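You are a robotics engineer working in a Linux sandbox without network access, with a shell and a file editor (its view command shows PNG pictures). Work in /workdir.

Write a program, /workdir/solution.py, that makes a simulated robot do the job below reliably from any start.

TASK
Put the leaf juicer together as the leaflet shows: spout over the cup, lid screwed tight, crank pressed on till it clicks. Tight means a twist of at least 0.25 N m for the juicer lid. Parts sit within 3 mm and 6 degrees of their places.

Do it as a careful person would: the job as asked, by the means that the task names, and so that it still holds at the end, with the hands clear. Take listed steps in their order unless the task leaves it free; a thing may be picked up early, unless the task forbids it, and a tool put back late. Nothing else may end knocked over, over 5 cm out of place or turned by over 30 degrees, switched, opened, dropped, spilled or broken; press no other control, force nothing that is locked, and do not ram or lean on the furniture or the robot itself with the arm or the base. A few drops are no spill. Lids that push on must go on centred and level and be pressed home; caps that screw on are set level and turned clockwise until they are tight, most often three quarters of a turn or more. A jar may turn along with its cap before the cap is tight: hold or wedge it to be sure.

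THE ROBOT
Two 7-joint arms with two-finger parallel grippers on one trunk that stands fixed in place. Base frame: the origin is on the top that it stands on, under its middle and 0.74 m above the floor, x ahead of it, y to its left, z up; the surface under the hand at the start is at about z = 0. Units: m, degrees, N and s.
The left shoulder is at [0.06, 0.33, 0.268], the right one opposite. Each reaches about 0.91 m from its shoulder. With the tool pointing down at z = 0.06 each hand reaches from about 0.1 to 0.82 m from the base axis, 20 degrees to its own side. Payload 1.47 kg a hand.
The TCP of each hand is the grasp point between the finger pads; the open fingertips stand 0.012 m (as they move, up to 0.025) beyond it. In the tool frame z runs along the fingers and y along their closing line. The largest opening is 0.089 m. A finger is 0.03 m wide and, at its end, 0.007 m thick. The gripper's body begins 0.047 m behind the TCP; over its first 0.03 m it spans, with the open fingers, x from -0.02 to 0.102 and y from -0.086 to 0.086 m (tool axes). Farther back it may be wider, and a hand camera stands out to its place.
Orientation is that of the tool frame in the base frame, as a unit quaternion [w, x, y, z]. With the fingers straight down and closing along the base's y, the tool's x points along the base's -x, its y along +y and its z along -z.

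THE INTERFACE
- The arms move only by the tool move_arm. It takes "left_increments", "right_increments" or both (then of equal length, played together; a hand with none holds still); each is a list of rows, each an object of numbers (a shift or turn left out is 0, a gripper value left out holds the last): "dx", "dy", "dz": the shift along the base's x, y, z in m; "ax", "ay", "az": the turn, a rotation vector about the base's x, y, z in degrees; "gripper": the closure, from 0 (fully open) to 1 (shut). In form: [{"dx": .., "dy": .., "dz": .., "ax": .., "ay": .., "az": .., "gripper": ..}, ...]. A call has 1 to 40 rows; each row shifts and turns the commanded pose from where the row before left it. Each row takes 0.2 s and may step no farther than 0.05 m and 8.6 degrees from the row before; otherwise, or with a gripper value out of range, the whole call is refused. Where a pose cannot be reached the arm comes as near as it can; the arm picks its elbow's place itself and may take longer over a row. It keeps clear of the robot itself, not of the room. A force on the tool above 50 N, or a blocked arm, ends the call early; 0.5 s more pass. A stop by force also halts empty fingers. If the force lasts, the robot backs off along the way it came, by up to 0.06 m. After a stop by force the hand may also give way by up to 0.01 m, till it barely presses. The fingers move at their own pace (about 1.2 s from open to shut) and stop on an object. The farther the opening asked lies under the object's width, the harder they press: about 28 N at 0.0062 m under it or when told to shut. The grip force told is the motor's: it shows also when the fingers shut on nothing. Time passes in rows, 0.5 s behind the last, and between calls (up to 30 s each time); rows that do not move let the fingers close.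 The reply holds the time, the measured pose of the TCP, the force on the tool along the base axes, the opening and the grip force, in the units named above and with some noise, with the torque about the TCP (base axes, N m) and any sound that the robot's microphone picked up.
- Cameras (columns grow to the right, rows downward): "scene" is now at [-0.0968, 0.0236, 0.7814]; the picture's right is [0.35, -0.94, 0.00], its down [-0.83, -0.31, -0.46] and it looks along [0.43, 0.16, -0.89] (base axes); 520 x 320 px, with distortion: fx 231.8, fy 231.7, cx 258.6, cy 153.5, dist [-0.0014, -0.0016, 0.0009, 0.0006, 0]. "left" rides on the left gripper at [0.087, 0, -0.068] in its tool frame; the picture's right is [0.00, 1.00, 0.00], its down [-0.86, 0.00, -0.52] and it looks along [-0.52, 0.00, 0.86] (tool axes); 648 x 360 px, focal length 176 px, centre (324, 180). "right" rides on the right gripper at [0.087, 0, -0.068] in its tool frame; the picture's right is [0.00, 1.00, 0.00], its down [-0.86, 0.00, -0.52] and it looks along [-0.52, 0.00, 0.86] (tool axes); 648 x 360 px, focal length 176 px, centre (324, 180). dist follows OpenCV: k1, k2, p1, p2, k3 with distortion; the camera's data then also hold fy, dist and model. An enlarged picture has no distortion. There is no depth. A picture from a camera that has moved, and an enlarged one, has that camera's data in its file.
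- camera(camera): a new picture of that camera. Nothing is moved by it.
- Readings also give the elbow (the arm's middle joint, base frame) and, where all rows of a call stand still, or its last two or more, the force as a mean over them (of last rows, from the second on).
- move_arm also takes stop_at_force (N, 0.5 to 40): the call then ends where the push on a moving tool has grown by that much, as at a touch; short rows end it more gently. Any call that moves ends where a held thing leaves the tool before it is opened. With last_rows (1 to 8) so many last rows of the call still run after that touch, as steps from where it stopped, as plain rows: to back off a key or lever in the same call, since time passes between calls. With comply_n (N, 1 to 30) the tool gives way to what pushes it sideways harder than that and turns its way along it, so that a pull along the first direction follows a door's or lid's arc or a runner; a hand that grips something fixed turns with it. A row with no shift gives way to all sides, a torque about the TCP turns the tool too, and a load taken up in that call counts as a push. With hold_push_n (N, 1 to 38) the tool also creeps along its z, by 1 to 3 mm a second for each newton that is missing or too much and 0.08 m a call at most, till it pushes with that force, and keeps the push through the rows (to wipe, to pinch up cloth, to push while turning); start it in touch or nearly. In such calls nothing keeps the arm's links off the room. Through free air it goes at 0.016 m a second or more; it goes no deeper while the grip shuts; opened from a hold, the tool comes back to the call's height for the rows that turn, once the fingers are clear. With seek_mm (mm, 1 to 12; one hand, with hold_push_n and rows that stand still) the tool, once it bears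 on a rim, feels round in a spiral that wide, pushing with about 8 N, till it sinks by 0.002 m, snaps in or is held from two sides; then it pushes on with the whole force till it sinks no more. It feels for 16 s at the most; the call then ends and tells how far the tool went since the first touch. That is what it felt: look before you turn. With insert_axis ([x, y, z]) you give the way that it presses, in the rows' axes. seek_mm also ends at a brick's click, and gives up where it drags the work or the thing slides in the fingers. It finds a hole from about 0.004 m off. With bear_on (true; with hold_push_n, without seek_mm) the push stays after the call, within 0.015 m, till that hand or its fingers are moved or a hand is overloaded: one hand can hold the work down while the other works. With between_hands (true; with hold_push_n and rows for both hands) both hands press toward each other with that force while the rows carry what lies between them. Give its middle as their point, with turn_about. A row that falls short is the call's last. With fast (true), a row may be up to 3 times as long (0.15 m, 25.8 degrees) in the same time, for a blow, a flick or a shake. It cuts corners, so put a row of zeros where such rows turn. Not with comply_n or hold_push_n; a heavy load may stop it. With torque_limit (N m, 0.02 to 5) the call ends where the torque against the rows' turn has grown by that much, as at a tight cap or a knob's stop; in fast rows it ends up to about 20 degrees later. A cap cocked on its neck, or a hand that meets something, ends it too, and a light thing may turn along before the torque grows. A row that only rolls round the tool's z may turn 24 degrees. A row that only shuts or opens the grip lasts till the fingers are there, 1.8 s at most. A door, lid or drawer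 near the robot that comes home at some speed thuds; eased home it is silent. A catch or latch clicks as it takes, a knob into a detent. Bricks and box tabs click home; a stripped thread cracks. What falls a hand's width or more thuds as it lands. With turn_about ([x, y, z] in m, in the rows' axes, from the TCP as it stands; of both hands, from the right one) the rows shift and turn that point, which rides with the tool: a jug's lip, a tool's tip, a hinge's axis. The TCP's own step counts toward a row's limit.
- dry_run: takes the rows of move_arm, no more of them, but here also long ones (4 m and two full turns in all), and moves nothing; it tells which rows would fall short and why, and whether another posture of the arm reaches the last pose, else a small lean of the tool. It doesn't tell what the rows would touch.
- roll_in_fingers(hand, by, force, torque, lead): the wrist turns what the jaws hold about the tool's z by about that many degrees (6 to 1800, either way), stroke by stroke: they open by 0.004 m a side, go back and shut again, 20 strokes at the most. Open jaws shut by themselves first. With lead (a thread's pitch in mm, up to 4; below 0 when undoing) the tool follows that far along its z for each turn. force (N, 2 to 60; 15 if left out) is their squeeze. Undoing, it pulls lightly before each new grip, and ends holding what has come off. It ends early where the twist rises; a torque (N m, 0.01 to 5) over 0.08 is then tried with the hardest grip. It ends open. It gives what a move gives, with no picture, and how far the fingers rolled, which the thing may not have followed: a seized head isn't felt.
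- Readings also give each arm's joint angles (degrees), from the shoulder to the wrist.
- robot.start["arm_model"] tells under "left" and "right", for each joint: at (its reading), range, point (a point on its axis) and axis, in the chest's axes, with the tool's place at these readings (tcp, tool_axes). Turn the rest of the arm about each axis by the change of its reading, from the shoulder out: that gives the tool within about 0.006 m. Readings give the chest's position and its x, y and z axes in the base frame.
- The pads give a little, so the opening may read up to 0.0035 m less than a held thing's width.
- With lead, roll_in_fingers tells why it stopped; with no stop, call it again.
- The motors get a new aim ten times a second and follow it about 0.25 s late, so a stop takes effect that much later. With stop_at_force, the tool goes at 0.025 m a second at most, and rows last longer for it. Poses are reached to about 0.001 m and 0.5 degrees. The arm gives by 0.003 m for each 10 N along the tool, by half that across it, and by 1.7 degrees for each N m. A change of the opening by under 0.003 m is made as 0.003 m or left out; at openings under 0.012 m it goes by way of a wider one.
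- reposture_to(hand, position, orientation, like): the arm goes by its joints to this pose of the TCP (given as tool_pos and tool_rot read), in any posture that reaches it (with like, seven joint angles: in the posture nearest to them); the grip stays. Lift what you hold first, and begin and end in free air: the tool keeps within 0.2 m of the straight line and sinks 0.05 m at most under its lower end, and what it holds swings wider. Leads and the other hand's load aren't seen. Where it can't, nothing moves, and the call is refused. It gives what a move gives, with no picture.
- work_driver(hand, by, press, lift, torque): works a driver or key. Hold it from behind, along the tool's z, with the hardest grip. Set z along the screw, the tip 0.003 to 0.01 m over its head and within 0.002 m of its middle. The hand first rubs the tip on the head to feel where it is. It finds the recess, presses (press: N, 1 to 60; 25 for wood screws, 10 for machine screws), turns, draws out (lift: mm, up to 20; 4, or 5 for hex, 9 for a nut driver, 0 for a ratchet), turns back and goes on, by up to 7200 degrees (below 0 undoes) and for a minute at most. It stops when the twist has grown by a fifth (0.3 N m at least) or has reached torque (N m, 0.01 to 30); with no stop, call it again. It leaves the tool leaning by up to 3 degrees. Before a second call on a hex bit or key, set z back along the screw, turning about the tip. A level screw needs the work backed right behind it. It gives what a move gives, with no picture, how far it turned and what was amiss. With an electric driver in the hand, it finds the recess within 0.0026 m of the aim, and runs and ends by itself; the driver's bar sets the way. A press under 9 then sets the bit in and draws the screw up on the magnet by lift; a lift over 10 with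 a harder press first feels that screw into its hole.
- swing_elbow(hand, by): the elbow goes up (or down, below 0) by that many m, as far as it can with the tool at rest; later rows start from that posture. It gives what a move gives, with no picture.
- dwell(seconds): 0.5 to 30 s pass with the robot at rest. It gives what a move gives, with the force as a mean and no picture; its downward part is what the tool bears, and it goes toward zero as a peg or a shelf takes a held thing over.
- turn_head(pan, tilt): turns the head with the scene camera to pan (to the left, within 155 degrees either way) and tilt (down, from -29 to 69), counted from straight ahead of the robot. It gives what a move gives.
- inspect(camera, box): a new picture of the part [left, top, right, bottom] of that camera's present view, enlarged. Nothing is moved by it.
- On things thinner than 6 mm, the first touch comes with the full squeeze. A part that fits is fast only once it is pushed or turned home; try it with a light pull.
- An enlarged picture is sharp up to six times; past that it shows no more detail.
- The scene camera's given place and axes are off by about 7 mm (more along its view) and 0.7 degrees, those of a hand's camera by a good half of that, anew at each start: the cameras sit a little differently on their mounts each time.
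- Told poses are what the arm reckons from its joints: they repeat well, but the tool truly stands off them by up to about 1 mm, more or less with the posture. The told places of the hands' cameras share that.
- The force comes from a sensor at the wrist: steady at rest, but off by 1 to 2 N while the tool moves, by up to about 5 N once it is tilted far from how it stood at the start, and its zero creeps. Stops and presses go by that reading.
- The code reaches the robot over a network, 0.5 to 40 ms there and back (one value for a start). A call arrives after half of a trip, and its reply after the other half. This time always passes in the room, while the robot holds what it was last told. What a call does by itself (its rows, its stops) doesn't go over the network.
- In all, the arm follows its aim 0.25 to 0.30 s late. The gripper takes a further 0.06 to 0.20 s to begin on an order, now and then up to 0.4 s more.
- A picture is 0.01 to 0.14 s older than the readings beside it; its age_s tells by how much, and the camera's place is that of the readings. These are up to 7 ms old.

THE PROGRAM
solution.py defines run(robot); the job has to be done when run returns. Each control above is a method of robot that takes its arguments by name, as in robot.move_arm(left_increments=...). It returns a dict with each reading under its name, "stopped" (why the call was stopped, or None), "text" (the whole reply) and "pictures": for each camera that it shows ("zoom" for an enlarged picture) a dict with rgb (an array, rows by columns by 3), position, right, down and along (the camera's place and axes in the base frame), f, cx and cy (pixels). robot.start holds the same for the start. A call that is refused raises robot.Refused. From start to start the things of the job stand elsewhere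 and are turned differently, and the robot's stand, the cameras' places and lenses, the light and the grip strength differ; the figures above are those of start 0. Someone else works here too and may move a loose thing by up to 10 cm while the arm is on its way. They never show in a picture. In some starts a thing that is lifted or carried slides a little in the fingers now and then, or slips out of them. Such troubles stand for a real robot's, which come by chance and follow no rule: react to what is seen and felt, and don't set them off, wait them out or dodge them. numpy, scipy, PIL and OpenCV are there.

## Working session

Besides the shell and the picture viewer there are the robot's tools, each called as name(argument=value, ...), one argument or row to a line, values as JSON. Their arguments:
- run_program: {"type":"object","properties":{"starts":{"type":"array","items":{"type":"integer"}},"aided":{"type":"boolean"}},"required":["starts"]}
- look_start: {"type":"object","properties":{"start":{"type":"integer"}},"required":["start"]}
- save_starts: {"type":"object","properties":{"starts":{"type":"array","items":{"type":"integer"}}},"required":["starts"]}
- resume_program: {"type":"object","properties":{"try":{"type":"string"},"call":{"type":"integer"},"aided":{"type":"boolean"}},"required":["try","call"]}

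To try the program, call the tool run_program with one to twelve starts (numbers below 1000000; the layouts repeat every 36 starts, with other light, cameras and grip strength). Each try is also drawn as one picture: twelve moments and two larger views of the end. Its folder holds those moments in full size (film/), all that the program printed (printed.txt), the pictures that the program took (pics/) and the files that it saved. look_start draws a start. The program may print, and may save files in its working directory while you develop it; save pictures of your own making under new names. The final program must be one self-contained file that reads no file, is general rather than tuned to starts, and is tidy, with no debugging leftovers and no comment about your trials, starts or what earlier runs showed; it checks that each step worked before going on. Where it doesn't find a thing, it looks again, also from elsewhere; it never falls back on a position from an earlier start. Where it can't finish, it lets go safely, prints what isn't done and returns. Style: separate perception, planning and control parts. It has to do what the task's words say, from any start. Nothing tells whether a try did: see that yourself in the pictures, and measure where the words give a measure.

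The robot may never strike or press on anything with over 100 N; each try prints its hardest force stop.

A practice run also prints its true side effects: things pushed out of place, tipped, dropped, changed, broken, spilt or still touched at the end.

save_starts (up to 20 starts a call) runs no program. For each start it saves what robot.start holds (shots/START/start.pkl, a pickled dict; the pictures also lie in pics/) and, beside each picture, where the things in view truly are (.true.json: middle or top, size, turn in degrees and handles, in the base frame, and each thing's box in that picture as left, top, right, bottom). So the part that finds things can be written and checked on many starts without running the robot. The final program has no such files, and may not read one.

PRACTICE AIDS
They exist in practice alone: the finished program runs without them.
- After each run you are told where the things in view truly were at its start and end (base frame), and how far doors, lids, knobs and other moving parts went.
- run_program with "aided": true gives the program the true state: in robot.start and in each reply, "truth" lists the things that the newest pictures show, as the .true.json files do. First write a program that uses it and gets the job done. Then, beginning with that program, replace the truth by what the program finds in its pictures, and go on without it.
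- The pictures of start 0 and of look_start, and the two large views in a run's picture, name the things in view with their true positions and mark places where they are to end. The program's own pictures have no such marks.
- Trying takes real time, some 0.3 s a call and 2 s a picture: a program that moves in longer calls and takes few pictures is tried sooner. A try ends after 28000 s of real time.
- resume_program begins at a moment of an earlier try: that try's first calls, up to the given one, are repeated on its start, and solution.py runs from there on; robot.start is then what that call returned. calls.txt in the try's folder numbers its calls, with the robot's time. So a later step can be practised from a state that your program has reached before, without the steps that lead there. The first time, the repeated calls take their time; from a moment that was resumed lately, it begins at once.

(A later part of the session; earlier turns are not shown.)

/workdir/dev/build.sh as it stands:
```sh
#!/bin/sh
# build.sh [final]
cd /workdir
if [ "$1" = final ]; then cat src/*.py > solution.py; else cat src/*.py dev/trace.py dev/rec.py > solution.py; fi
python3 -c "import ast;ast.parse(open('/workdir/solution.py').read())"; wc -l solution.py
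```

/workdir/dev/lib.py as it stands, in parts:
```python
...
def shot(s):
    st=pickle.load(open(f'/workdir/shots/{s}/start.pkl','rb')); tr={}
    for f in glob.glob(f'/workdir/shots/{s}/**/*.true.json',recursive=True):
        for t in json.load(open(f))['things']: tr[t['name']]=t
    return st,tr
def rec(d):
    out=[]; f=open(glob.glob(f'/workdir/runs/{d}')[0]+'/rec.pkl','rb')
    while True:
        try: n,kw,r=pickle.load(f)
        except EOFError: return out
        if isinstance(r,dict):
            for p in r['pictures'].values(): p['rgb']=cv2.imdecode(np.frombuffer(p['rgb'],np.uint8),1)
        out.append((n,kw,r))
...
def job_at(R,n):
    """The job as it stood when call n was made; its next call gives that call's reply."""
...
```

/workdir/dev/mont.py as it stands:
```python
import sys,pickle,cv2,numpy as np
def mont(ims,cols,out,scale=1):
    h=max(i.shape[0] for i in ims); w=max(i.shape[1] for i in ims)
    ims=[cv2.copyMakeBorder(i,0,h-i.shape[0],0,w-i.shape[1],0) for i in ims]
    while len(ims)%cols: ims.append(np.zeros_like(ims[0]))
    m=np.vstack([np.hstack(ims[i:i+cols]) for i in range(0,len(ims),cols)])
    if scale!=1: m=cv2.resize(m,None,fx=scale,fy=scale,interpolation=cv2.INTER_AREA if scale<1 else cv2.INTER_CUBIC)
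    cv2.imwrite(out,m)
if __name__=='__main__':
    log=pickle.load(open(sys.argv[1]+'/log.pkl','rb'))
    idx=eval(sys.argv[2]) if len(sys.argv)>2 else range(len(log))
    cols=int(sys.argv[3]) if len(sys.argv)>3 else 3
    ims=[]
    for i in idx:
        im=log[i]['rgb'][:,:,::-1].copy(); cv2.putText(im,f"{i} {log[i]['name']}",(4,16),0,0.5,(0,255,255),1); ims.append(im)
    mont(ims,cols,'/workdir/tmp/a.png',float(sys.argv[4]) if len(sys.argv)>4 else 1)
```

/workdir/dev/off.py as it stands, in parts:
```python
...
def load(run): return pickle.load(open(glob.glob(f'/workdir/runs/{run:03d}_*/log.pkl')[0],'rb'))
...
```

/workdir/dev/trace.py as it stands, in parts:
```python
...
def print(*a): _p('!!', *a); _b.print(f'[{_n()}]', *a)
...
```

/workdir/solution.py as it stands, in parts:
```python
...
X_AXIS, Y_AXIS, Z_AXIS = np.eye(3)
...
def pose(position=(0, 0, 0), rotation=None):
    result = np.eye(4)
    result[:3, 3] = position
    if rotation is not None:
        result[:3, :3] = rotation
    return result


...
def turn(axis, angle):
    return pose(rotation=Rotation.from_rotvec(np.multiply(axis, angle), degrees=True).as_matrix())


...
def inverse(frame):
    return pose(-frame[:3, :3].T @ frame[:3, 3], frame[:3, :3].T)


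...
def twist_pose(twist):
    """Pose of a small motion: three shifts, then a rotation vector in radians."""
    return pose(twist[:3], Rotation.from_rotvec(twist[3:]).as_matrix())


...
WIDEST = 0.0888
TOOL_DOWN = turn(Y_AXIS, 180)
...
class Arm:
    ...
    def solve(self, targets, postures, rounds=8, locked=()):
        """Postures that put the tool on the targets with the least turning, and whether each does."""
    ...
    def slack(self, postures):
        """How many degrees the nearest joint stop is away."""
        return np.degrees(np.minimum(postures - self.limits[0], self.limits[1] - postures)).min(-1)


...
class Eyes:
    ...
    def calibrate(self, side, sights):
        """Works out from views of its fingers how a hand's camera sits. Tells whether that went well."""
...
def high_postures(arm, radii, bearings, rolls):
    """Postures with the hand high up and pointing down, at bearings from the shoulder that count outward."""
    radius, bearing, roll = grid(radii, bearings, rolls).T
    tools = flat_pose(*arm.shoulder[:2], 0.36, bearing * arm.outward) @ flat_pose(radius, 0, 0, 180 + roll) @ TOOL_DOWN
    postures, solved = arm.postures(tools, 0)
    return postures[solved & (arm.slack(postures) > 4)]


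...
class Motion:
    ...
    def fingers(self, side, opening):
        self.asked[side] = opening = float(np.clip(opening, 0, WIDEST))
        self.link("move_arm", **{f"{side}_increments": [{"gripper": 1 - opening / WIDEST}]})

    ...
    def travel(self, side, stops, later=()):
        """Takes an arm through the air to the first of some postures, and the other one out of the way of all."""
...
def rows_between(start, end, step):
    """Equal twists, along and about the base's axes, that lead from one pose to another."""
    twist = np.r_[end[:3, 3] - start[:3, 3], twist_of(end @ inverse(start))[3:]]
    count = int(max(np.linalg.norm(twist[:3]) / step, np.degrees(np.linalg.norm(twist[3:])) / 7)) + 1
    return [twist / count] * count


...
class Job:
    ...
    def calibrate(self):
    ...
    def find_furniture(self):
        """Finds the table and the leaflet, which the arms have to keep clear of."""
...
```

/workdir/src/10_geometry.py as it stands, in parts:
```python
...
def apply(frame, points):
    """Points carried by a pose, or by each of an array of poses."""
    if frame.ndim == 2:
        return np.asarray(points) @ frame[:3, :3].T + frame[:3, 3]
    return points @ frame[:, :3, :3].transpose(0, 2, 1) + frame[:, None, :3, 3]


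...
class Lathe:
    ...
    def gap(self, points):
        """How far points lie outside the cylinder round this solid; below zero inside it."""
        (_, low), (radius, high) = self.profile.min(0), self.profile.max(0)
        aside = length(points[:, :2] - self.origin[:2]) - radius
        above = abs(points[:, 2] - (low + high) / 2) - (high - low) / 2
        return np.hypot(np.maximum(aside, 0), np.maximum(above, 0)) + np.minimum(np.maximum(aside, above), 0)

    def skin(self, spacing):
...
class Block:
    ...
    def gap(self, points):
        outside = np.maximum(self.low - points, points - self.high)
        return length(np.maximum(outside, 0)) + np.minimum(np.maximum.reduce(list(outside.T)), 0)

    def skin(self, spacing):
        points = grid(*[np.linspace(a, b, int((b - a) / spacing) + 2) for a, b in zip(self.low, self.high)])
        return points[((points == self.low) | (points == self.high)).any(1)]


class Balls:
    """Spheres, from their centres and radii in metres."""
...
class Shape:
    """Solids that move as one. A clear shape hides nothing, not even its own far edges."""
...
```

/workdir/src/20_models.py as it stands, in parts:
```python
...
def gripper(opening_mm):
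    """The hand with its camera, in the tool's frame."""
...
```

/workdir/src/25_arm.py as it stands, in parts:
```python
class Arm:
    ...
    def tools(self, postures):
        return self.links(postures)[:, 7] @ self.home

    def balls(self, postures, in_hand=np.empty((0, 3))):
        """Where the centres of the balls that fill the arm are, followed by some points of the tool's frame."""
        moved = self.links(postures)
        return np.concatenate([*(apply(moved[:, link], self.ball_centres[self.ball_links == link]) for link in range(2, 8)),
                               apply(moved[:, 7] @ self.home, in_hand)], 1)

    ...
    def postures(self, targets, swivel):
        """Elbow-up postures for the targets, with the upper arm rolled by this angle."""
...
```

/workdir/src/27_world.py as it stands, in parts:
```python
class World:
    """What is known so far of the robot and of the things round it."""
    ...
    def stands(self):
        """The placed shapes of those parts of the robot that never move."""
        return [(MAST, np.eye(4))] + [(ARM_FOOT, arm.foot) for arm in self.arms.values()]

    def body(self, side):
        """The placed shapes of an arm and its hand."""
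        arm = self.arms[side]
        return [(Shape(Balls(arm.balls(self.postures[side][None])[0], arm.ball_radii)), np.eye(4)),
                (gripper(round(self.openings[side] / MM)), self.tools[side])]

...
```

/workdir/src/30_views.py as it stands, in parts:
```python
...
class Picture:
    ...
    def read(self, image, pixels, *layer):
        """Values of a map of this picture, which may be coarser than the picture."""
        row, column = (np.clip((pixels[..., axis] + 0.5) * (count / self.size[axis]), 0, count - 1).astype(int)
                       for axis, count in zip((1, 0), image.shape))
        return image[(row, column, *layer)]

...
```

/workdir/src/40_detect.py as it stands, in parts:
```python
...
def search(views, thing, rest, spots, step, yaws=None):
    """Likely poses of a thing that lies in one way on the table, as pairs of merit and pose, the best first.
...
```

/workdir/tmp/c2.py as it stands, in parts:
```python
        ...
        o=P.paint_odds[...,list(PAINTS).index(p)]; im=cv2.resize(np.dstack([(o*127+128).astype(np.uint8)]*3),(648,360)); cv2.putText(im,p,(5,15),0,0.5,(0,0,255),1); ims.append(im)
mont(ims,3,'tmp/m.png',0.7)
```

```bash
cd /workdir; grep -h -i "would meet\|fell short\|falls short\|fall short" runs/*/trace.txt | cut -c1-400 | head; dev/t 022_start13 70 135 220; python3 tmp/why.py 022_start13 371 crank
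```

```text
[71]   touched 4.5 above target [209.4 227.1  12.5] yaw 119 tilt 0.1
[76]   locate cup agr 0.74 v1.0 d [-0.   0.3  0.3] [-0.2  0.2 -0. ] [209.1 227.2  12.3] yaw 119 tilt 0.3
[76]   locate cup agr 0.70 v0.9 d [-0.8 -0.   0.6] [-0.4  0.9  0. ] [208.4 226.8  12.6] yaw 119 tilt 1.0
[76] plan sieve right pitch 0 0 seat cost 6.0 (5.3 0.0) 0.6s
[79]   go right 2 [  10.  -52.    0.  135.   -0.   97. -135.] off 2
[82]   go left 3 [-110.   23.    0.   64.   -0.   92.  135.] off 4
[85] !!    [refused] reposture_to it found no way there; nothing moved
[86]   go right 3 [  68.   23.   35.   97.  -14.   64. -163.] off 6
[89] identify right sieve [-13.5 227.4] -> ('sieve', '[-13.9 227.6   0. ] yaw 0 tilt 0.0') (sie 0 0.79) 
[92] !! Trouble: the right hand didn't get where it should.
[94] plan sieve right pitch 0 0 seat cost 7.6 (7.2 0.0) 2.1s
[97] !!    [refused] reposture_to it found no way there; nothing moved
[98]   go right 2 [ 68.  23.  35.  97. -14.  64. -88.] off 3
[101] identify right sieve [-13.9 227.6] -> ('sieve', '[-14.3 227.7   0. ] yaw 0 tilt 0.0') (sie 0 0.80) 
[103] !! Trouble: the right hand didn't get where it should.
[104] plan sieve left pitch -25 0 seat cost 8.3 (4.2 1.6) 2.1s
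[107]   go right 2 [  90.  -52.    0.  135.   -0.   97. -135.] off 0
[111]   go left 4 [123. -46.   0. 159.   1.  92.   3.] off 3
[114] identify left sieve [-14.3 227.7] -> ('sieve', '[-14.3 227.3   0. ] yaw 0 tilt 0.0') (sie 0 0.80) 
[120]   locate sieve agr 0.86 v1.0 d [ 0.3  0.6 -0.3] [-0.2 -0.  -0. ] [-14.  228.   -0.3] yaw 0 tilt 0.2
[126]   load sieve agr 0.87 v1.0 d [-0.3  0.1  0.3] [-0.1  0.1  0.1] [-13.2 227.7 158.2] yaw 0 tilt 0.1
[127]   go left 1 [110. -64. -35. 160. -41. 104. -22.] off 4
[129]   locate base agr 0.78 v0.8 d [ 0.4 -0.3 -0.3] [ 0.  -0.   0.1] [256.7 273.7  -0.3] yaw -135 tilt 0.0
[130]   load sieve agr 0.85 v1.0 d [-0.1 -0.   0.1] [ 0. -0. -0.] [209.1 227.8 157.5] yaw 0 tilt 0.6
[134]   load sieve agr 0.88 v1.0 d [ 0. -0. -0.] [-0.1  0.1  0.1] [210.2 225.6  69.6] yaw 0 tilt 0.3
[134]   locate base agr 0.77 v0.4 d [ 0.3 -0.1 -0. ] [-0.1  0.  -0. ] [256.9 273.6  -0. ] yaw -135 tilt 0.1
[-0.1   0.06  0.01] auger
w22 p65 r0 b90 z [-0.28  0.32 -0.91] own 5 hand -23
w22 p-65 r0 b270 z [-0.28  0.32 -0.91] own 5 hand -21
w22 p90 r0 b90 z [-0. -0. -1.] own 4 hand -8
w22 p-90 r0 b270 z [-0. -0. -1.] own 4 hand 2
w22 p115 r0 b90 z [ 0.28 -0.32 -0.91] own 1 hand 7 | l sw0 c4.7 err0 slack9 stands41 self104 oth185 top24 bes200 | r sw70 cinf err0 slack-12 stands7 self261 oth196 top7 bes167
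w22 p-115 r0 b270 z [ 0.28 -0.32 -0.91] own 1 hand 17 | l sw0 c4.0 err0 slack9 stands41 self104 oth185 top35 bes200 | r sw70 cinf err0 slack70 stands7 self261 oth197 top7 bes167
w20.6 p90 r90 b65 z [-0.32 -0.28 -0.91] own 8 hand -24
w20.6 p90 r90 b90 z [-0. -0. -1.] own 8 hand -14
w20.6 p90 r90 b115 z [ 0.32  0.28 -0.91] own 8 hand -9
w20.6 p90 r-90 b65 z [-0.32 -0.28 -0.91] own 8 hand -24
w20.6 p90 r-90 b90 z [-0. -0. -1.] own 8 hand -14
w20.6 p90 r-90 b115 z [ 0.32  0.28 -0.91] own 8 hand -9
w42.2 p90 r90 b65 z [-0.32 -0.28 -0.91] own 8 hand -1
w42.2 p90 r90 b90 z [-0. -0. -1.] own 8 hand -24
w42.2 p90 r90 b115 z [ 0.32  0.28 -0.91] own 8 hand -33
w42.2 p90 r-90 b65 z [-0.32 -0.28 -0.91] own 8 hand -1
w42.2 p90 r-90 b90 z [-0. -0. -1.] own 8 hand -24
w42.2 p90 r-90 b115 z [ 0.32  0.28 -0.91] own 8 hand -33
```

```bash
cd /workdir; cat > tmp/d7.py <<'E'
exec(open('/workdir/dev/lib.py').read())
R=rec('022_start13')
for n in (91,92,102,103):
    c,k,r=R[n]; print(n,c,[l for l in r['text'].split('\n') if not l.startswith(('left_','right_','chest','head'))], r['right_tool_pos'], r['right_joint angles'], r['left_joint angles'])
    j=job_at(R,n); w=j.world; w.read(r)
    c_,r_,l_=j.airspace.balls('right',w.postures['right'][None],w.openings['right'])
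    for nm,(s,f) in zip(('mast','lfoot','rfoot','larm'),w.stands()+w.body('left')[:1]):
        g=s.gap(f,c_[0])-r_; g[l_<4]=1; i=g.argmin(); print('   ',nm,round(g[i]*1000),'link',l_[i],c_[0,i], 'skin',(s.gap(f,apply(w.tools['right'],gripper(round(w.openings['right']*1000)).skin)).min()*1000).round())
E
python3 tmp/d7.py; grep -l "dry_run" -r runs/*/calls.txt | head; python3 - <<'E'
import glob,pickle,re,collections
c=collections.Counter()
for d in sorted(glob.glob('/workdir/runs/*/rec.pkl')):
    f=open(d,'rb'); n=0
    while True:
        try: nm,kw,r=pickle.load(f)
        except Exception: break
        if isinstance(r,dict):
            for l in r['text'].split('\n'):
                if re.search('meet|short|itself',l): print(d.split('/')[-2],n,nm,l[:200])
        n+=1
E
```

```text
91 move_arm ['clock: 117.6', 'right hand out of reach, approached as far as the arm can: row 1 (row 1: the arm would meet the other arm; short by 0.004 m and 0.0 degrees)', "right joints allow a turn about the tool's z of: [0.0, -10.0]"] [-0.017, 0.227, 0.1951] [63.4, 23.9, 40.8, 97.5, -16.6, 64.7, -161.2] [-107.0, 23.3, -4.3, 64.6, 1.8, 92.3, 134.0]
    mast 65 link 5 [-0.    0.09  0.47] skin 96.0
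    lfoot 21 link 8 [-0.02  0.27  0.3 ] skin 20.0
    rfoot 167 link 4 [ 0.05 -0.19  0.53] skin 272.0
    larm 69 link 7 [-0.02  0.23  0.36] skin 73.0
92 move_arm ['clock: 118.5', 'right hand out of reach, approached as far as the arm can: row 1 (row 1: the arm would meet the other arm; short by 0.026 m and 0.0 degrees)', "right joints allow a turn about the tool's z of: [0.0, -10.0]"] [-0.0172, 0.227, 0.193] [63.4, 24.1, 40.7, 97.7, -16.7, 64.4, -161.1] [-107.0, 23.3, -4.3, 64.6, 1.8, 92.3, 134.0]
    mast 66 link 5 [0.   0.09 0.47] skin 96.0
    lfoot 21 link 8 [-0.02  0.27  0.29] skin 20.0
    rfoot 167 link 4 [ 0.05 -0.19  0.53] skin 272.0
    larm 69 link 7 [-0.02  0.23  0.36] skin 73.0
102 move_arm ['clock: 132.9', "right joints allow a turn about the tool's z of: [20.0, 0.0]"] [-0.0287, 0.2355, 0.2039] [66.5, 23.1, 38.1, 96.8, -15.1, 63.1, -87.2] [-107.0, 23.3, -4.3, 64.6, 1.8, 92.3, 134.0]
    mast 60 link 5 [-0.01  0.09  0.47] skin 134.0
    lfoot 21 link 8 [0.02 0.24 0.3 ] skin 24.0
    rfoot 167 link 4 [ 0.04 -0.19  0.54] skin 305.0
    larm 70 link 7 [-0.03  0.23  0.37] skin 58.0
103 move_arm ['clock: 133.8', 'right hand out of reach, approached as far as the arm can: row 1 (row 1: the arm would meet the other arm; short by 0.019 m and 3.0 degrees)', "right joints allow a turn about the tool's z of: [20.0, 0.0]"] [-0.0288, 0.2355, 0.2039] [66.5, 23.1, 38.1, 96.8, -15.1, 63.1, -87.2] [-107.0, 23.3, -4.3, 64.6, 1.8, 92.3, 134.0]
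    mast 60 link 5 [-0.01  0.09  0.47] skin 134.0
    lfoot 21 link 8 [0.02 0.24 0.3 ] skin 24.0
    rfoot 167 link 4 [ 0.04 -0.19  0.54] skin 305.0
    larm 70 link 7 [-0.03  0.23  0.37] skin 58.0
runs/004_start1/calls.txt
019_start3 109 move_arm left hand out of reach, approached as far as the arm can: row 7 (row 7: the arm would meet the other arm; short by 0.006 m and 0.0 degrees)
020_start12 319 move_arm left hand out of reach, approached as far as the arm can: row 7 (row 7: the arm would meet the other arm; short by 0.013 m and 2.0 degrees)
020_start14 425 move_arm right hand out of reach, approached as far as the arm can: row 5 (row 5: the arm is stretched; short by 0.025 m and 0.0 degrees)
020_start16 361 move_arm right hand out of reach, approached as far as the arm can: row 1 (row 1: the arm would meet the other arm; short by 0.004 m and 0.0 degrees)
020_start16 374 move_arm right hand out of reach, approached as far as the arm can: row 1 (row 1: the arm would meet the robot's body; short by 0.008 m and 0.0 degrees)
020_start19 52 move_arm left hand out of reach, approached as far as the arm can: row 22 (row 22: the arm would meet the other arm; short by 0.005 m and 0.0 degrees)
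022_start13 91 move_arm right hand out of reach, approached as far as the arm can: row 1 (row 1: the arm would meet the other arm; short by 0.004 m and 0.0 degrees)
022_start13 92 move_arm right hand out of reach, approached as far as the arm can: row 1 (row 1: the arm would meet the other arm; short by 0.026 m and 0.0 degrees)
022_start13 98 move_arm right hand out of reach, approached as far as the arm can: row 3 (row 3: the arm would meet the other arm; short by 0.019 m and 3.0 degrees)
022_start13 103 move_arm right hand out of reach, approached as far as the arm can: row 1 (row 1: the arm would meet the other arm; short by 0.019 m and 3.0 degrees)
022_start13 189 move_arm left hand out of reach, approached as far as the arm can: row 2 (row 2: the arm would meet the robot's body; short by 0.005 m and 0.0 degrees)
022_start8 472 move_arm right hand out of reach, approached as far as the arm can: row 5 (row 5: the arm is stretched; short by 0.025 m and 0.0 degrees)
023_start26 425 move_arm right hand out of reach, approached as far as the arm can: row 4 (row 4: the arm is stretched; short by 0.01 m and 0.0 degrees)
024_start33 402 move_arm right hand out of reach, approached as far as the arm can: row 5 (row 5: the arm is stretched; short by 0.026 m and 0.0 degrees)
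024_start35 371 move_arm right hand out of reach, approached as far as the arm can: row 5 (row 5: the arm is stretched; short by 0.024 m and 0.0 degrees)
```

```bash
cd /workdir; cat > dev/probe_margin.py <<'E'


def run(robot):
    import pickle
    job = Job(robot); w = job.world; arm = w.arms['left']; rng = np.random.default_rng(1)
    job.calibrate(); job.find_furniture()
    names = ("dx", "dy", "dz", "ax", "ay", "az")
    out = []
    for centre, homes in (((0.06, 0.33), [(0.25, b) for b in (-110, -60, 0, 60)]), ((0, 0), [(0.3, -60), (0.3, -110)]), ((0.06, -0.33), [(0.55, -70)])):
        for radius, bearing in homes:
            q = high_postures(arm, [radius], [bearing], [0])
            try: job.motion.travel('left', q)
            except Trouble as t: print('skip', t); continue
            here = w.tools['left']; q0 = w.postures['left']; count = 0
            for _ in range(3000):
                phi = np.arctan2(*(here[1::-1, 3] - centre[::-1])) + rng.uniform(-0.9, 0.9)
                out_dir = np.array([np.cos(phi), np.sin(phi), 0])
                lean = turn(Z_AXIS, np.degrees(phi) + rng.uniform(-120, 120))
                rot = lean @ turn(Y_AXIS, rng.choice([0, 22, 45])) @ inverse(lean) @ turn(Z_AXIS, rng.uniform(-180, 180)) @ TOOL_DOWN
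                start = pose(np.r_[centre, rng.choice([0.03, 0.03, 0.1])] + 0.19 * out_dir) @ rot
                lead = rows_between(here, start, 9)
                tools = [here]
                for row in lead: tools.append(pose(tools[-1][:3, 3] + row[:3], twist_pose(row)[:3, :3] @ tools[-1][:3, :3]))
                tools += [pose(-0.004 * k * out_dir) @ start for k in range(1, 39)]
                qs = [q0[None]]; ok = True
                for t in tools[1:]:
                    p, s = arm.solve(t[None], qs[-1]); qs.append(p); ok &= s[0]
                    if not ok or len(qs) == len(lead) + 8 and arm.slack(np.vstack(qs)).min() < 5: ok = False; break
                if not ok: continue
                total = np.sum(lead, axis=0)
                rows = [total] + [np.r_[-0.004 * out_dir, 0, 0, 0]] * 38
                rows = [dict(zip(names, map(float, np.r_[r[:3], np.degrees(r[3:])]))) for r in rows]
                text = robot.dry_run(left_increments=rows)['text']
                out.append((centre, np.array(tools[len(lead):]), np.vstack(qs[len(lead):]), w.postures['right'], w.openings['left'], text))
                count += 1
                if count % 20 == 0: job.motion.fingers('left', 0.035 if count % 40 else WIDEST)
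                if count == (40 if len(homes) > 2 else 80): break
    pickle.dump(out, open('probe.pkl', 'wb')); print(len(out)); print(out[0][-1]); print(out[-1][-1])
E
cat src/*.py dev/probe_margin.py > solution.py
```

```text
(no output)
```

run_program(
  starts=[13],
)

```text
start 13: the program ran to its end; ended at 114 s after 460 calls; force stops 0; side effects: none; picture: runs/025_start13/film.png
truly, at the start (base frame, m): juice cup middle [0.164, -0.146, 0.026], turned -125.0 degrees; foam sieve middle [-0.014, 0.228, 0.012], turned 169.0 degrees; spouted bowl middle [0.303, 0.078, 0.035], turned -53.0 degrees; seal ring middle [0.356, 0.153, 0.005], turned -48.0 degrees; juicer auger middle [0.47, 0.553, 0.053], turned 49.0 degrees; juicer lid middle [0.08, 0.09, 0.022], turned -172.0 degrees; juicer crank middle [-0.057, 0.067, 0.011], turned 41.0 degrees
truly, at the end (base frame, m): juice cup middle [0.164, -0.146, 0.026], turned -125.0 degrees; foam sieve middle [-0.014, 0.228, 0.012], turned 169.0 degrees; spouted bowl middle [0.303, 0.078, 0.035], turned -53.0 degrees; strainer basket middle [0.163, 0.354, 0.031], turned 51.0 degrees; seal ring middle [0.356, 0.153, 0.005], turned -48.0 degrees; juicer auger middle [0.47, 0.553, 0.053], turned 49.0 degrees; juicer lid middle [0.08, 0.09, 0.022], turned -172.0 degrees; juicer crank middle [-0.057, 0.067, 0.011], turned 41.0 degrees
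400
left hand would fall short: row 1, 2, 3, 4, 5, 6, 7, 8, 9, 10, 11, 12, 13, 14, 15, 16, 17, 18, 19, 20, 21, 22, 23, 24, 25, 26, 27, 28, 29, 30, 31, 32, 33, 34, 35, 36, 37, 38, 39 (row 1: the arm would meet the robot's body; short by 0.364 m and 159.0 degrees; no clear posture reaches the last pose from here)
left hand would fall short: row 20, 21, 22, 23, 24, 25, 26, 27, 28, 29, 30, 31, 32, 33, 34, 35, 36, 37, 38, 39 (row 20: the arm would meet the robot's body; short by 0.007 m and 0.0 degrees; no clear posture reaches the last pose from here)
```

```bash
cd /workdir; dev/build.sh; cat > tmp/d8.py <<'E'
exec(open('/workdir/dev/lib.py').read())
import re
out=pickle.load(open('runs/025_start13/probe.pkl','rb')); st,_=shot(13); w=World(st); arm=w.arms['left']
res=collections.defaultdict(list)
for centre,tools,qs,qr,op,text in out:
    m=re.search(r'\(row (\d+): ([^;]*);',text)
    if not m: res[centre,'none'].append(0); continue
    k=int(m.group(1))-1
    if k<2: res[centre,'early '+m.group(2)].append(0); continue
    t=tools[k]; q=qs[k]; sk=apply(t,gripper(round(op*1000)).skin); c=arm.balls(q[None])[0]; outer=arm.ball_links>=4
    w.postures['right']=qr; w.postures['left']=q
    up=Shape(Balls(c[arm.ball_links<=3],arm.ball_radii[arm.ball_links<=3]))
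    sol=dict(zip(('mast','lfoot','rfoot','rarm'),w.stands()+w.body('right')[:1]))
    g={}
    for nm,(s,f) in sol.items():
        gh=s.gap(f,sk); i=gh.argmin(); g[nm+' hand']=(gh[i],sk[i][2],gripper(round(op*1000)).skin[i]*1000)
        ga=s.gap(f,c[outer])-arm.ball_radii[outer]; i=ga.argmin(); g[nm+' arm']=(ga[i],c[outer][i][2],arm.ball_links[outer][i])
    gh=up.gap(np.eye(4),sk); i=gh.argmin(); g['upper hand']=(gh[i],sk[i][2],gripper(round(op*1000)).skin[i]*1000)
    wr=arm.ball_links>=6; ga=up.gap(np.eye(4),c[wr])-arm.ball_radii[wr]; i=ga.argmin(); g['upper arm']=(ga[i],c[wr][i][2],arm.ball_links[wr][i])
    nm=min(g,key=lambda n:g[n][0])
    res[centre,m.group(2)].append((round(g[nm][0]*1000),nm,round(g[nm][1]*1000),np.round(g[nm][2]).tolist(),round(arm.slack(q))))
for k,v in res.items():
    print(k,len(v))
    if v[0]!=0 and 'meet' in k[1]:
        for x in sorted(v)[::max(1,len(v)//45)]: print('   ',*x)
E
python3 tmp/d8.py
```

```text
2432 solution.py
((0.06, 0.33), "early the arm would meet the robot's body") 35
((0.06, 0.33), "the arm would meet the robot's body") 125
    -15 upper hand 232 [111.0, -5.0, -99.0] 12
    -12 lfoot arm 333 5 -3
    -4 lfoot hand 189 [111.0, -15.0, -63.0] 8
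    -2 lfoot hand 159 [-28.0, -53.0, -46.0] 4
    -1 lfoot hand 32 [16.0, -24.0, 24.0] 18
    -1 lfoot hand 200 [111.0, -15.0, -63.0] 12
    1 lfoot hand 15 [-16.0, -18.0, 24.0] -4
    1 lfoot hand 199 [111.0, 15.0, -63.0] 9
    2 lfoot hand 16 [-16.0, -24.0, 24.0] 13
    3 lfoot hand 11 [5.0, -52.0, 12.0] 9
    4 lfoot arm 359 5 -3
    4 lfoot hand 100 [-8.0, -88.0, -40.0] 2
    4 lfoot hand 169 [8.0, 88.0, -40.0] 7
    4 lfoot hand 214 [111.0, 15.0, -63.0] 17
    5 lfoot hand 149 [-8.0, -71.0, -28.0] 12
    6 lfoot hand 138 [8.0, -71.0, -28.0] 9
    6 lfoot hand 152 [-8.0, 71.0, -28.0] 5
    6 lfoot hand 199 [8.0, 88.0, -76.0] 5
    7 lfoot hand 108 [-8.0, 71.0, -28.0] 6
    8 lfoot hand 17 [-5.0, -24.0, 24.0] 15
    8 lfoot hand 126 [16.0, -52.0, 12.0] 13
    8 lfoot hand 135 [-8.0, 88.0, -40.0] 9
    9 lfoot hand 99 [16.0, -52.0, 12.0] 4
    9 lfoot hand 137 [111.0, 15.0, -63.0] 19
    10 lfoot hand 20 [16.0, -18.0, 24.0] 20
    10 lfoot hand 124 [-16.0, 44.0, 12.0] 10
    11 lfoot arm 344 5 0
    11 lfoot hand 126 [111.0, 15.0, -63.0] 12
    11 lfoot hand 199 [111.0, 15.0, -63.0] 6
    12 lfoot hand 46 [-16.0, -52.0, 12.0] 16
    12 lfoot hand 99 [16.0, -24.0, 24.0] 14
    12 lfoot hand 181 [-59.0, 17.0, -82.0] 2
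    13 lfoot hand 179 [-59.0, -6.0, -82.0] 4
    14 lfoot hand 24 [16.0, -52.0, 12.0] 14
    14 lfoot hand 25 [16.0, 17.0, 24.0] 16
    14 lfoot hand 96 [8.0, -88.0, -40.0] 12
    14 lfoot hand 160 [-8.0, 88.0, -40.0] 6
    15 lfoot arm 353 6 -1
    15 lfoot hand 77 [-8.0, -71.0, -28.0] 13
    15 lfoot hand 80 [-8.0, -71.0, -28.0] 0
    15 lfoot hand 138 [99.0, -15.0, -63.0] 8
    16 lfoot hand 98 [16.0, -18.0, 24.0] 5
    17 lfoot arm 371 5 1
    17 lfoot hand 100 [-5.0, -24.0, 24.0] 19
    17 lfoot hand 164 [28.0, 53.0, -46.0] 2
    18 lfoot hand 24 [-5.0, -52.0, 12.0] 15
    18 lfoot hand 42 [-16.0, 44.0, 12.0] 13
    19 lfoot arm 374 5 1
    19 lfoot hand 64 [8.0, -88.0, -40.0] 7
    19 lfoot hand 89 [-28.0, 53.0, -46.0] 5
    19 lfoot hand 109 [8.0, 88.0, -40.0] 13
    20 lfoot hand 89 [111.0, 15.0, -63.0] 13
    22 lfoot hand 38 [-16.0, 52.0, 12.0] 3
    23 lfoot hand 54 [16.0, 52.0, 12.0] 17
    24 lfoot hand 81 [8.0, -88.0, -64.0] 6
    24 lfoot hand 197 [-59.0, -17.0, -82.0] 2
    25 lfoot hand 39 [16.0, -52.0, 12.0] 4
    25 lfoot hand 165 [-28.0, -53.0, -46.0] 3
    26 lfoot hand 165 [-28.0, 53.0, -46.0] 5
    27 lfoot hand 67 [-8.0, 88.0, -52.0] 6
    29 lfoot hand 88 [-16.0, 24.0, 24.0] 6
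    30 lfoot hand 56 [5.0, 52.0, 12.0] 21
    43 upper arm 278 6 19
((0, 0), "the arm would meet the robot's body") 80
    -28 mast hand 52 [-8.0, 71.0, -28.0] 30
    -27 mast hand 54 [8.0, 71.0, -28.0] 69
    -27 mast hand 58 [0.0, 71.0, -28.0] 13
    -24 mast hand 58 [-8.0, -72.0, -28.0] 8
    -24 mast hand 58 [8.0, -72.0, -28.0] 7
    -22 mast hand 58 [-8.0, 71.0, -28.0] 15
    -19 mast hand 69 [111.0, -5.0, -63.0] 11
    -18 mast hand 70 [-16.0, 52.0, 12.0] 50
    -18 mast hand 70 [-8.0, -88.0, -40.0] 12
    -18 mast hand 70 [-8.0, 88.0, -40.0] 16
    -18 mast hand 70 [8.0, 88.0, -40.0] 31
    -18 mast hand 70 [16.0, -25.0, 24.0] 50
    -17 mast hand 70 [8.0, -59.0, -28.0] 5
    -17 mast hand 128 [8.0, -72.0, -28.0] 5
    -16 mast hand 72 [-16.0, -25.0, 24.0] 8
    -16 mast hand 72 [111.0, -15.0, -63.0] 47
    -15 mast arm 369 5 62
    -15 mast hand 73 [10.0, -58.0, 3.0] 36
    -15 mast hand 73 [16.0, -52.0, 12.0] 39
    -15 mast hand 126 [0.0, 71.0, -28.0] 1
    -14 mast hand 72 [-28.0, 0.0, -46.0] 38
    -14 mast hand 74 [28.0, 40.0, -46.0] 26
    -14 mast hand 74 [111.0, -5.0, -63.0] 25
    -13 mast hand 65 [16.0, -66.0, -24.0] 23
    -13 mast hand 75 [28.0, 40.0, -46.0] 22
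    -13 mast hand 112 [-59.0, 6.0, -82.0] 24
    -12 mast hand 70 [-8.0, -88.0, -40.0] 17
    -12 mast hand 72 [10.0, 58.0, 3.0] 24
    -12 mast hand 72 [28.0, 0.0, -46.0] 50
    -12 mast hand 76 [-28.0, -53.0, -46.0] 29
    -12 mast hand 76 [-28.0, 0.0, -46.0] 30
    -12 mast hand 76 [-28.0, 27.0, -46.0] 28
    -12 mast hand 76 [-28.0, 40.0, -46.0] 16
    -12 mast hand 76 [-28.0, 40.0, -46.0] 26
    -12 mast hand 76 [-16.0, -24.0, 24.0] 23
    -12 mast hand 76 [5.0, -25.0, 24.0] 20
    -12 mast hand 76 [28.0, -53.0, -46.0] 26
    -12 mast hand 128 [-8.0, 72.0, -28.0] 26
    -12 mast hand 156 [-8.0, -88.0, -40.0] 16
    -11 mast hand 39 [-16.0, 40.0, -12.0] 47
    -11 mast hand 67 [-28.0, 27.0, -46.0] 32
    -11 mast hand 76 [28.0, -53.0, -46.0] 21
    -11 mast hand 76 [28.0, 53.0, -46.0] 32
    -11 mast hand 105 [111.0, 5.0, -75.0] 23
    -11 mast hand 150 [-8.0, -71.0, -28.0] 33
    -11 mast hand 185 [-28.0, -53.0, -73.0] 30
    -10 mast hand 78 [-16.0, -18.0, 24.0] 15
    -10 mast hand 105 [111.0, 15.0, -75.0] 13
    -10 mast hand 132 [111.0, -15.0, -87.0] 34
    -10 mast hand 133 [111.0, -15.0, -87.0] 38
    -10 mast hand 144 [111.0, -15.0, -99.0] 30
    -10 mast hand 151 [-16.0, -57.0, -24.0] 52
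    -9 mast hand 15 [-16.0, 25.0, 24.0] 47
    -9 mast hand 79 [-16.0, -18.0, 24.0] 11
    -9 mast hand 97 [-28.0, -13.0, -60.0] 38
    -9 mast hand 97 [16.0, 18.0, 24.0] 54
    -9 mast hand 97 [99.0, -5.0, -63.0] 13
    -9 mast hand 98 [-28.0, -26.0, -60.0] 42
    -9 mast hand 98 [0.0, 24.0, 4.0] 22
    -9 mast hand 105 [111.0, 15.0, -75.0] 28
    -8 mast hand 96 [-8.0, 79.0, -40.0] 38
    -8 mast hand 99 [28.0, -26.0, -60.0] 14
    -8 mast hand 99 [28.0, 27.0, -60.0] 41
    -8 mast hand 105 [111.0, -15.0, -75.0] 27
    -8 mast hand 105 [111.0, 15.0, -75.0] 32
    -8 mast hand 125 [111.0, -15.0, -99.0] 32
    -7 mast hand 95 [28.0, 27.0, -60.0] 22
    -7 mast hand 95 [28.0, 27.0, -60.0] 38
    -6 mast hand 14 [-16.0, -24.0, 24.0] 15
    -5 mast hand 24 [-16.0, 44.0, 12.0] 50
    -5 mast hand 56 [-16.0, 52.0, 12.0] 14
    -5 mast hand 93 [-28.0, -13.0, -60.0] 37
    -5 mast hand 93 [74.0, -15.0, -63.0] 28
    -5 mast hand 93 [99.0, -15.0, -63.0] 15
    -5 mast hand 94 [-16.0, 66.0, -24.0] 75
    -5 mast hand 101 [28.0, 53.0, -46.0] 26
    -2 mast hand 32 [-16.0, 24.0, 24.0] 20
    -2 mast hand 105 [28.0, 53.0, -46.0] 43
    -1 mast hand 43 [-16.0, -52.0, 12.0] 13
    0 mast hand 33 [16.0, 24.0, 24.0] 19
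((0, 0), 'none') 1
((0, 0), 'early the arm would meet the other arm') 1
((0, 0), 'joint 4 at its end (1 is at the shoulder)') 1
((0, 0), "early the arm would meet the robot's body") 77
((0.06, -0.33), 'the arm would meet the other arm') 16
    -44 mast arm 446 4 28
    -8 rfoot arm 277 5 6
    -2 rfoot hand 198 [111.0, 5.0, -63.0] 71
    0 rfoot arm 347 5 70
    2 rfoot hand 224 [111.0, 15.0, -63.0] 67
    5 rfoot arm 277 5 57
    5 rfoot hand 250 [38.0, 50.0, -150.0] 81
    8 rfoot hand 163 [-8.0, -88.0, -40.0] 16
    8 rfoot hand 188 [111.0, -15.0, -99.0] 60
    10 rfoot hand 179 [-59.0, 17.0, -82.0] 25
    11 rfoot hand 184 [-59.0, 17.0, -82.0] 55
    11 rfoot hand 219 [-59.0, -17.0, -119.0] 19
    12 rfoot hand 86 [-16.0, -52.0, 12.0] 47
    12 rfoot hand 199 [111.0, 15.0, -99.0] 61
    14 rfoot hand 199 [111.0, -15.0, -99.0] 80
    16 rfoot hand 82 [-16.0, 24.0, 24.0] 65
((0.06, -0.33), "the arm would meet the robot's body") 63
    -16 rfoot arm 277 5 59
    -6 rfoot hand 6 [-16.0, 24.0, 24.0] 74
    -3 rfoot hand 3 [-16.0, 44.0, 12.0] 72
    -3 rfoot hand 250 [-38.0, -50.0, -150.0] 45
    0 rfoot hand 135 [8.0, -71.0, -28.0] 38
    2 rfoot hand 170 [-8.0, -88.0, -40.0] 24
    3 mast arm 389 4 58
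    3 rfoot hand 2 [-16.0, 18.0, 24.0] 46
    4 rfoot hand 15 [16.0, 18.0, 24.0] 59
    4 rfoot hand 149 [-8.0, 71.0, -28.0] 47
    5 rfoot hand 134 [111.0, 15.0, -99.0] 58
    5 rfoot hand 149 [-59.0, 17.0, -119.0] 18
    5 rfoot hand 157 [8.0, -88.0, -40.0] 22
    6 rfoot arm 347 5 43
    6 rfoot hand 13 [-16.0, -44.0, 12.0] 46
    6 rfoot hand 73 [-8.0, -88.0, -40.0] 48
    6 rfoot hand 81 [8.0, -88.0, -40.0] 46
    7 rfoot hand 103 [-16.0, -24.0, 24.0] 58
    7 rfoot hand 112 [-59.0, 17.0, -82.0] 16
    7 rfoot hand 129 [111.0, -15.0, -99.0] 61
    7 rfoot hand 129 [111.0, -15.0, -99.0] 73
    7 rfoot hand 139 [-8.0, -88.0, -40.0] 19
    8 rfoot hand 92 [8.0, -71.0, -28.0] 60
    8 rfoot hand 119 [-59.0, 17.0, -82.0] 77
    8 rfoot hand 129 [111.0, 15.0, -99.0] 63
    9 rfoot hand 119 [8.0, -88.0, -88.0] 64
    10 rfoot hand 151 [111.0, -15.0, -75.0] 63
    10 rfoot hand 154 [111.0, 15.0, -63.0] 60
    10 rfoot hand 220 [111.0, -15.0, -63.0] 63
    11 rfoot arm 277 5 59
    11 rfoot hand 88 [8.0, 71.0, -28.0] 65
    11 rfoot hand 118 [-8.0, 88.0, -88.0] 63
    12 rfoot hand 105 [-16.0, -44.0, 12.0] 60
    12 rfoot hand 219 [111.0, -15.0, -63.0] 61
    13 rfoot hand 180 [-38.0, 50.0, -150.0] 81
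    13 rfoot hand 180 [38.0, 50.0, -150.0] 78
    14 rfoot hand 20 [0.0, 32.0, 15.0] 66
    14 rfoot hand 82 [-8.0, 71.0, -28.0] 58
    14 rfoot hand 99 [99.0, 15.0, -63.0] 70
    14 rfoot hand 129 [-59.0, -17.0, -82.0] 35
    14 rfoot hand 129 [111.0, -15.0, -99.0] 45
    14 rfoot hand 151 [111.0, -15.0, -63.0] 58
    15 rfoot arm 277 5 32
    15 rfoot hand 68 [0.0, -88.0, -40.0] 45
    15 rfoot hand 118 [8.0, 88.0, -88.0] 74
    15 rfoot hand 129 [99.0, 15.0, -99.0] 68
    16 rfoot hand 188 [-8.0, 88.0, -88.0] 83
    17 rfoot hand 129 [99.0, -15.0, -99.0] 67
    18 rfoot hand 21 [-5.0, 24.0, 24.0] 64
    18 rfoot hand 131 [10.0, 58.0, 3.0] 79
    19 rfoot hand 16 [-16.0, 24.0, 24.0] 75
    19 rfoot hand 109 [16.0, -52.0, 12.0] 23
    20 rfoot hand 79 [0.0, -88.0, -40.0] 40
    21 rfoot hand 58 [0.0, 71.0, -28.0] 75
    21 rfoot hand 180 [-38.0, 50.0, -150.0] 75
    22 rfoot hand 29 [16.0, 18.0, 24.0] 66
    23 rfoot hand 27 [-5.0, -52.0, 12.0] 71
    24 rfoot hand 118 [-8.0, 71.0, -88.0] 80
    24 rfoot hand 118 [8.0, -88.0, -88.0] 23
    24 rfoot hand 118 [8.0, 71.0, -88.0] 79
    25 rfoot hand 18 [16.0, -52.0, 12.0] 36
    25 rfoot hand 34 [16.0, 44.0, 12.0] 62
    26 rfoot hand 118 [8.0, -88.0, -88.0] 41
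((0.06, -0.33), "early the arm would meet the robot's body") 1
```

```bash
cd /workdir; cat > tmp/d9.py <<'E'
exec(open('/workdir/dev/lib.py').read())
import re
out=pickle.load(open('runs/025_start13/probe.pkl','rb')); st,_=shot(13); w=World(st); arm=w.arms['left']
ims=[]
for cs in (((0.06,0.33),(0.06,-0.33)),((0,0),)):
  free=[];
  for centre,tools,qs,qr,op,text in out:
    m=re.search(r'\(row (\d+): ([^;]*);',text)
    if not m or centre not in cs or 'meet' not in m.group(2): continue
    k=int(m.group(1))-1
    if k<2: continue
    free.append(apply(tools[k-1],gripper(round(op*1000)).skin)-(*centre,0))
  P=np.vstack(free)*1000
  for lo,hi in ((0,40),(40,80),(80,115),(115,160),(160,260)):
    im=np.full((300,300,3),255,np.uint8); Q=P[(P[:,2]>=lo)&(P[:,2]<hi)]
    for x,y,z in Q: cv2.circle(im,(int(150+x),int(150-y)),1,(0,0,0),-1)
    cv2.circle(im,(150,150),50,(0,0,255),1); cv2.circle(im,(150,150),75,(255,0,0),1); cv2.putText(im,f'{lo}-{hi}',(5,15),0,.5,(0,0,255)); ims.append(im)
cv2.imwrite('tmp/m.png',np.vstack([np.hstack(ims[:5]),np.hstack(ims[5:])]))
E
python3 tmp/d9.py
```

```text
(no output)
```

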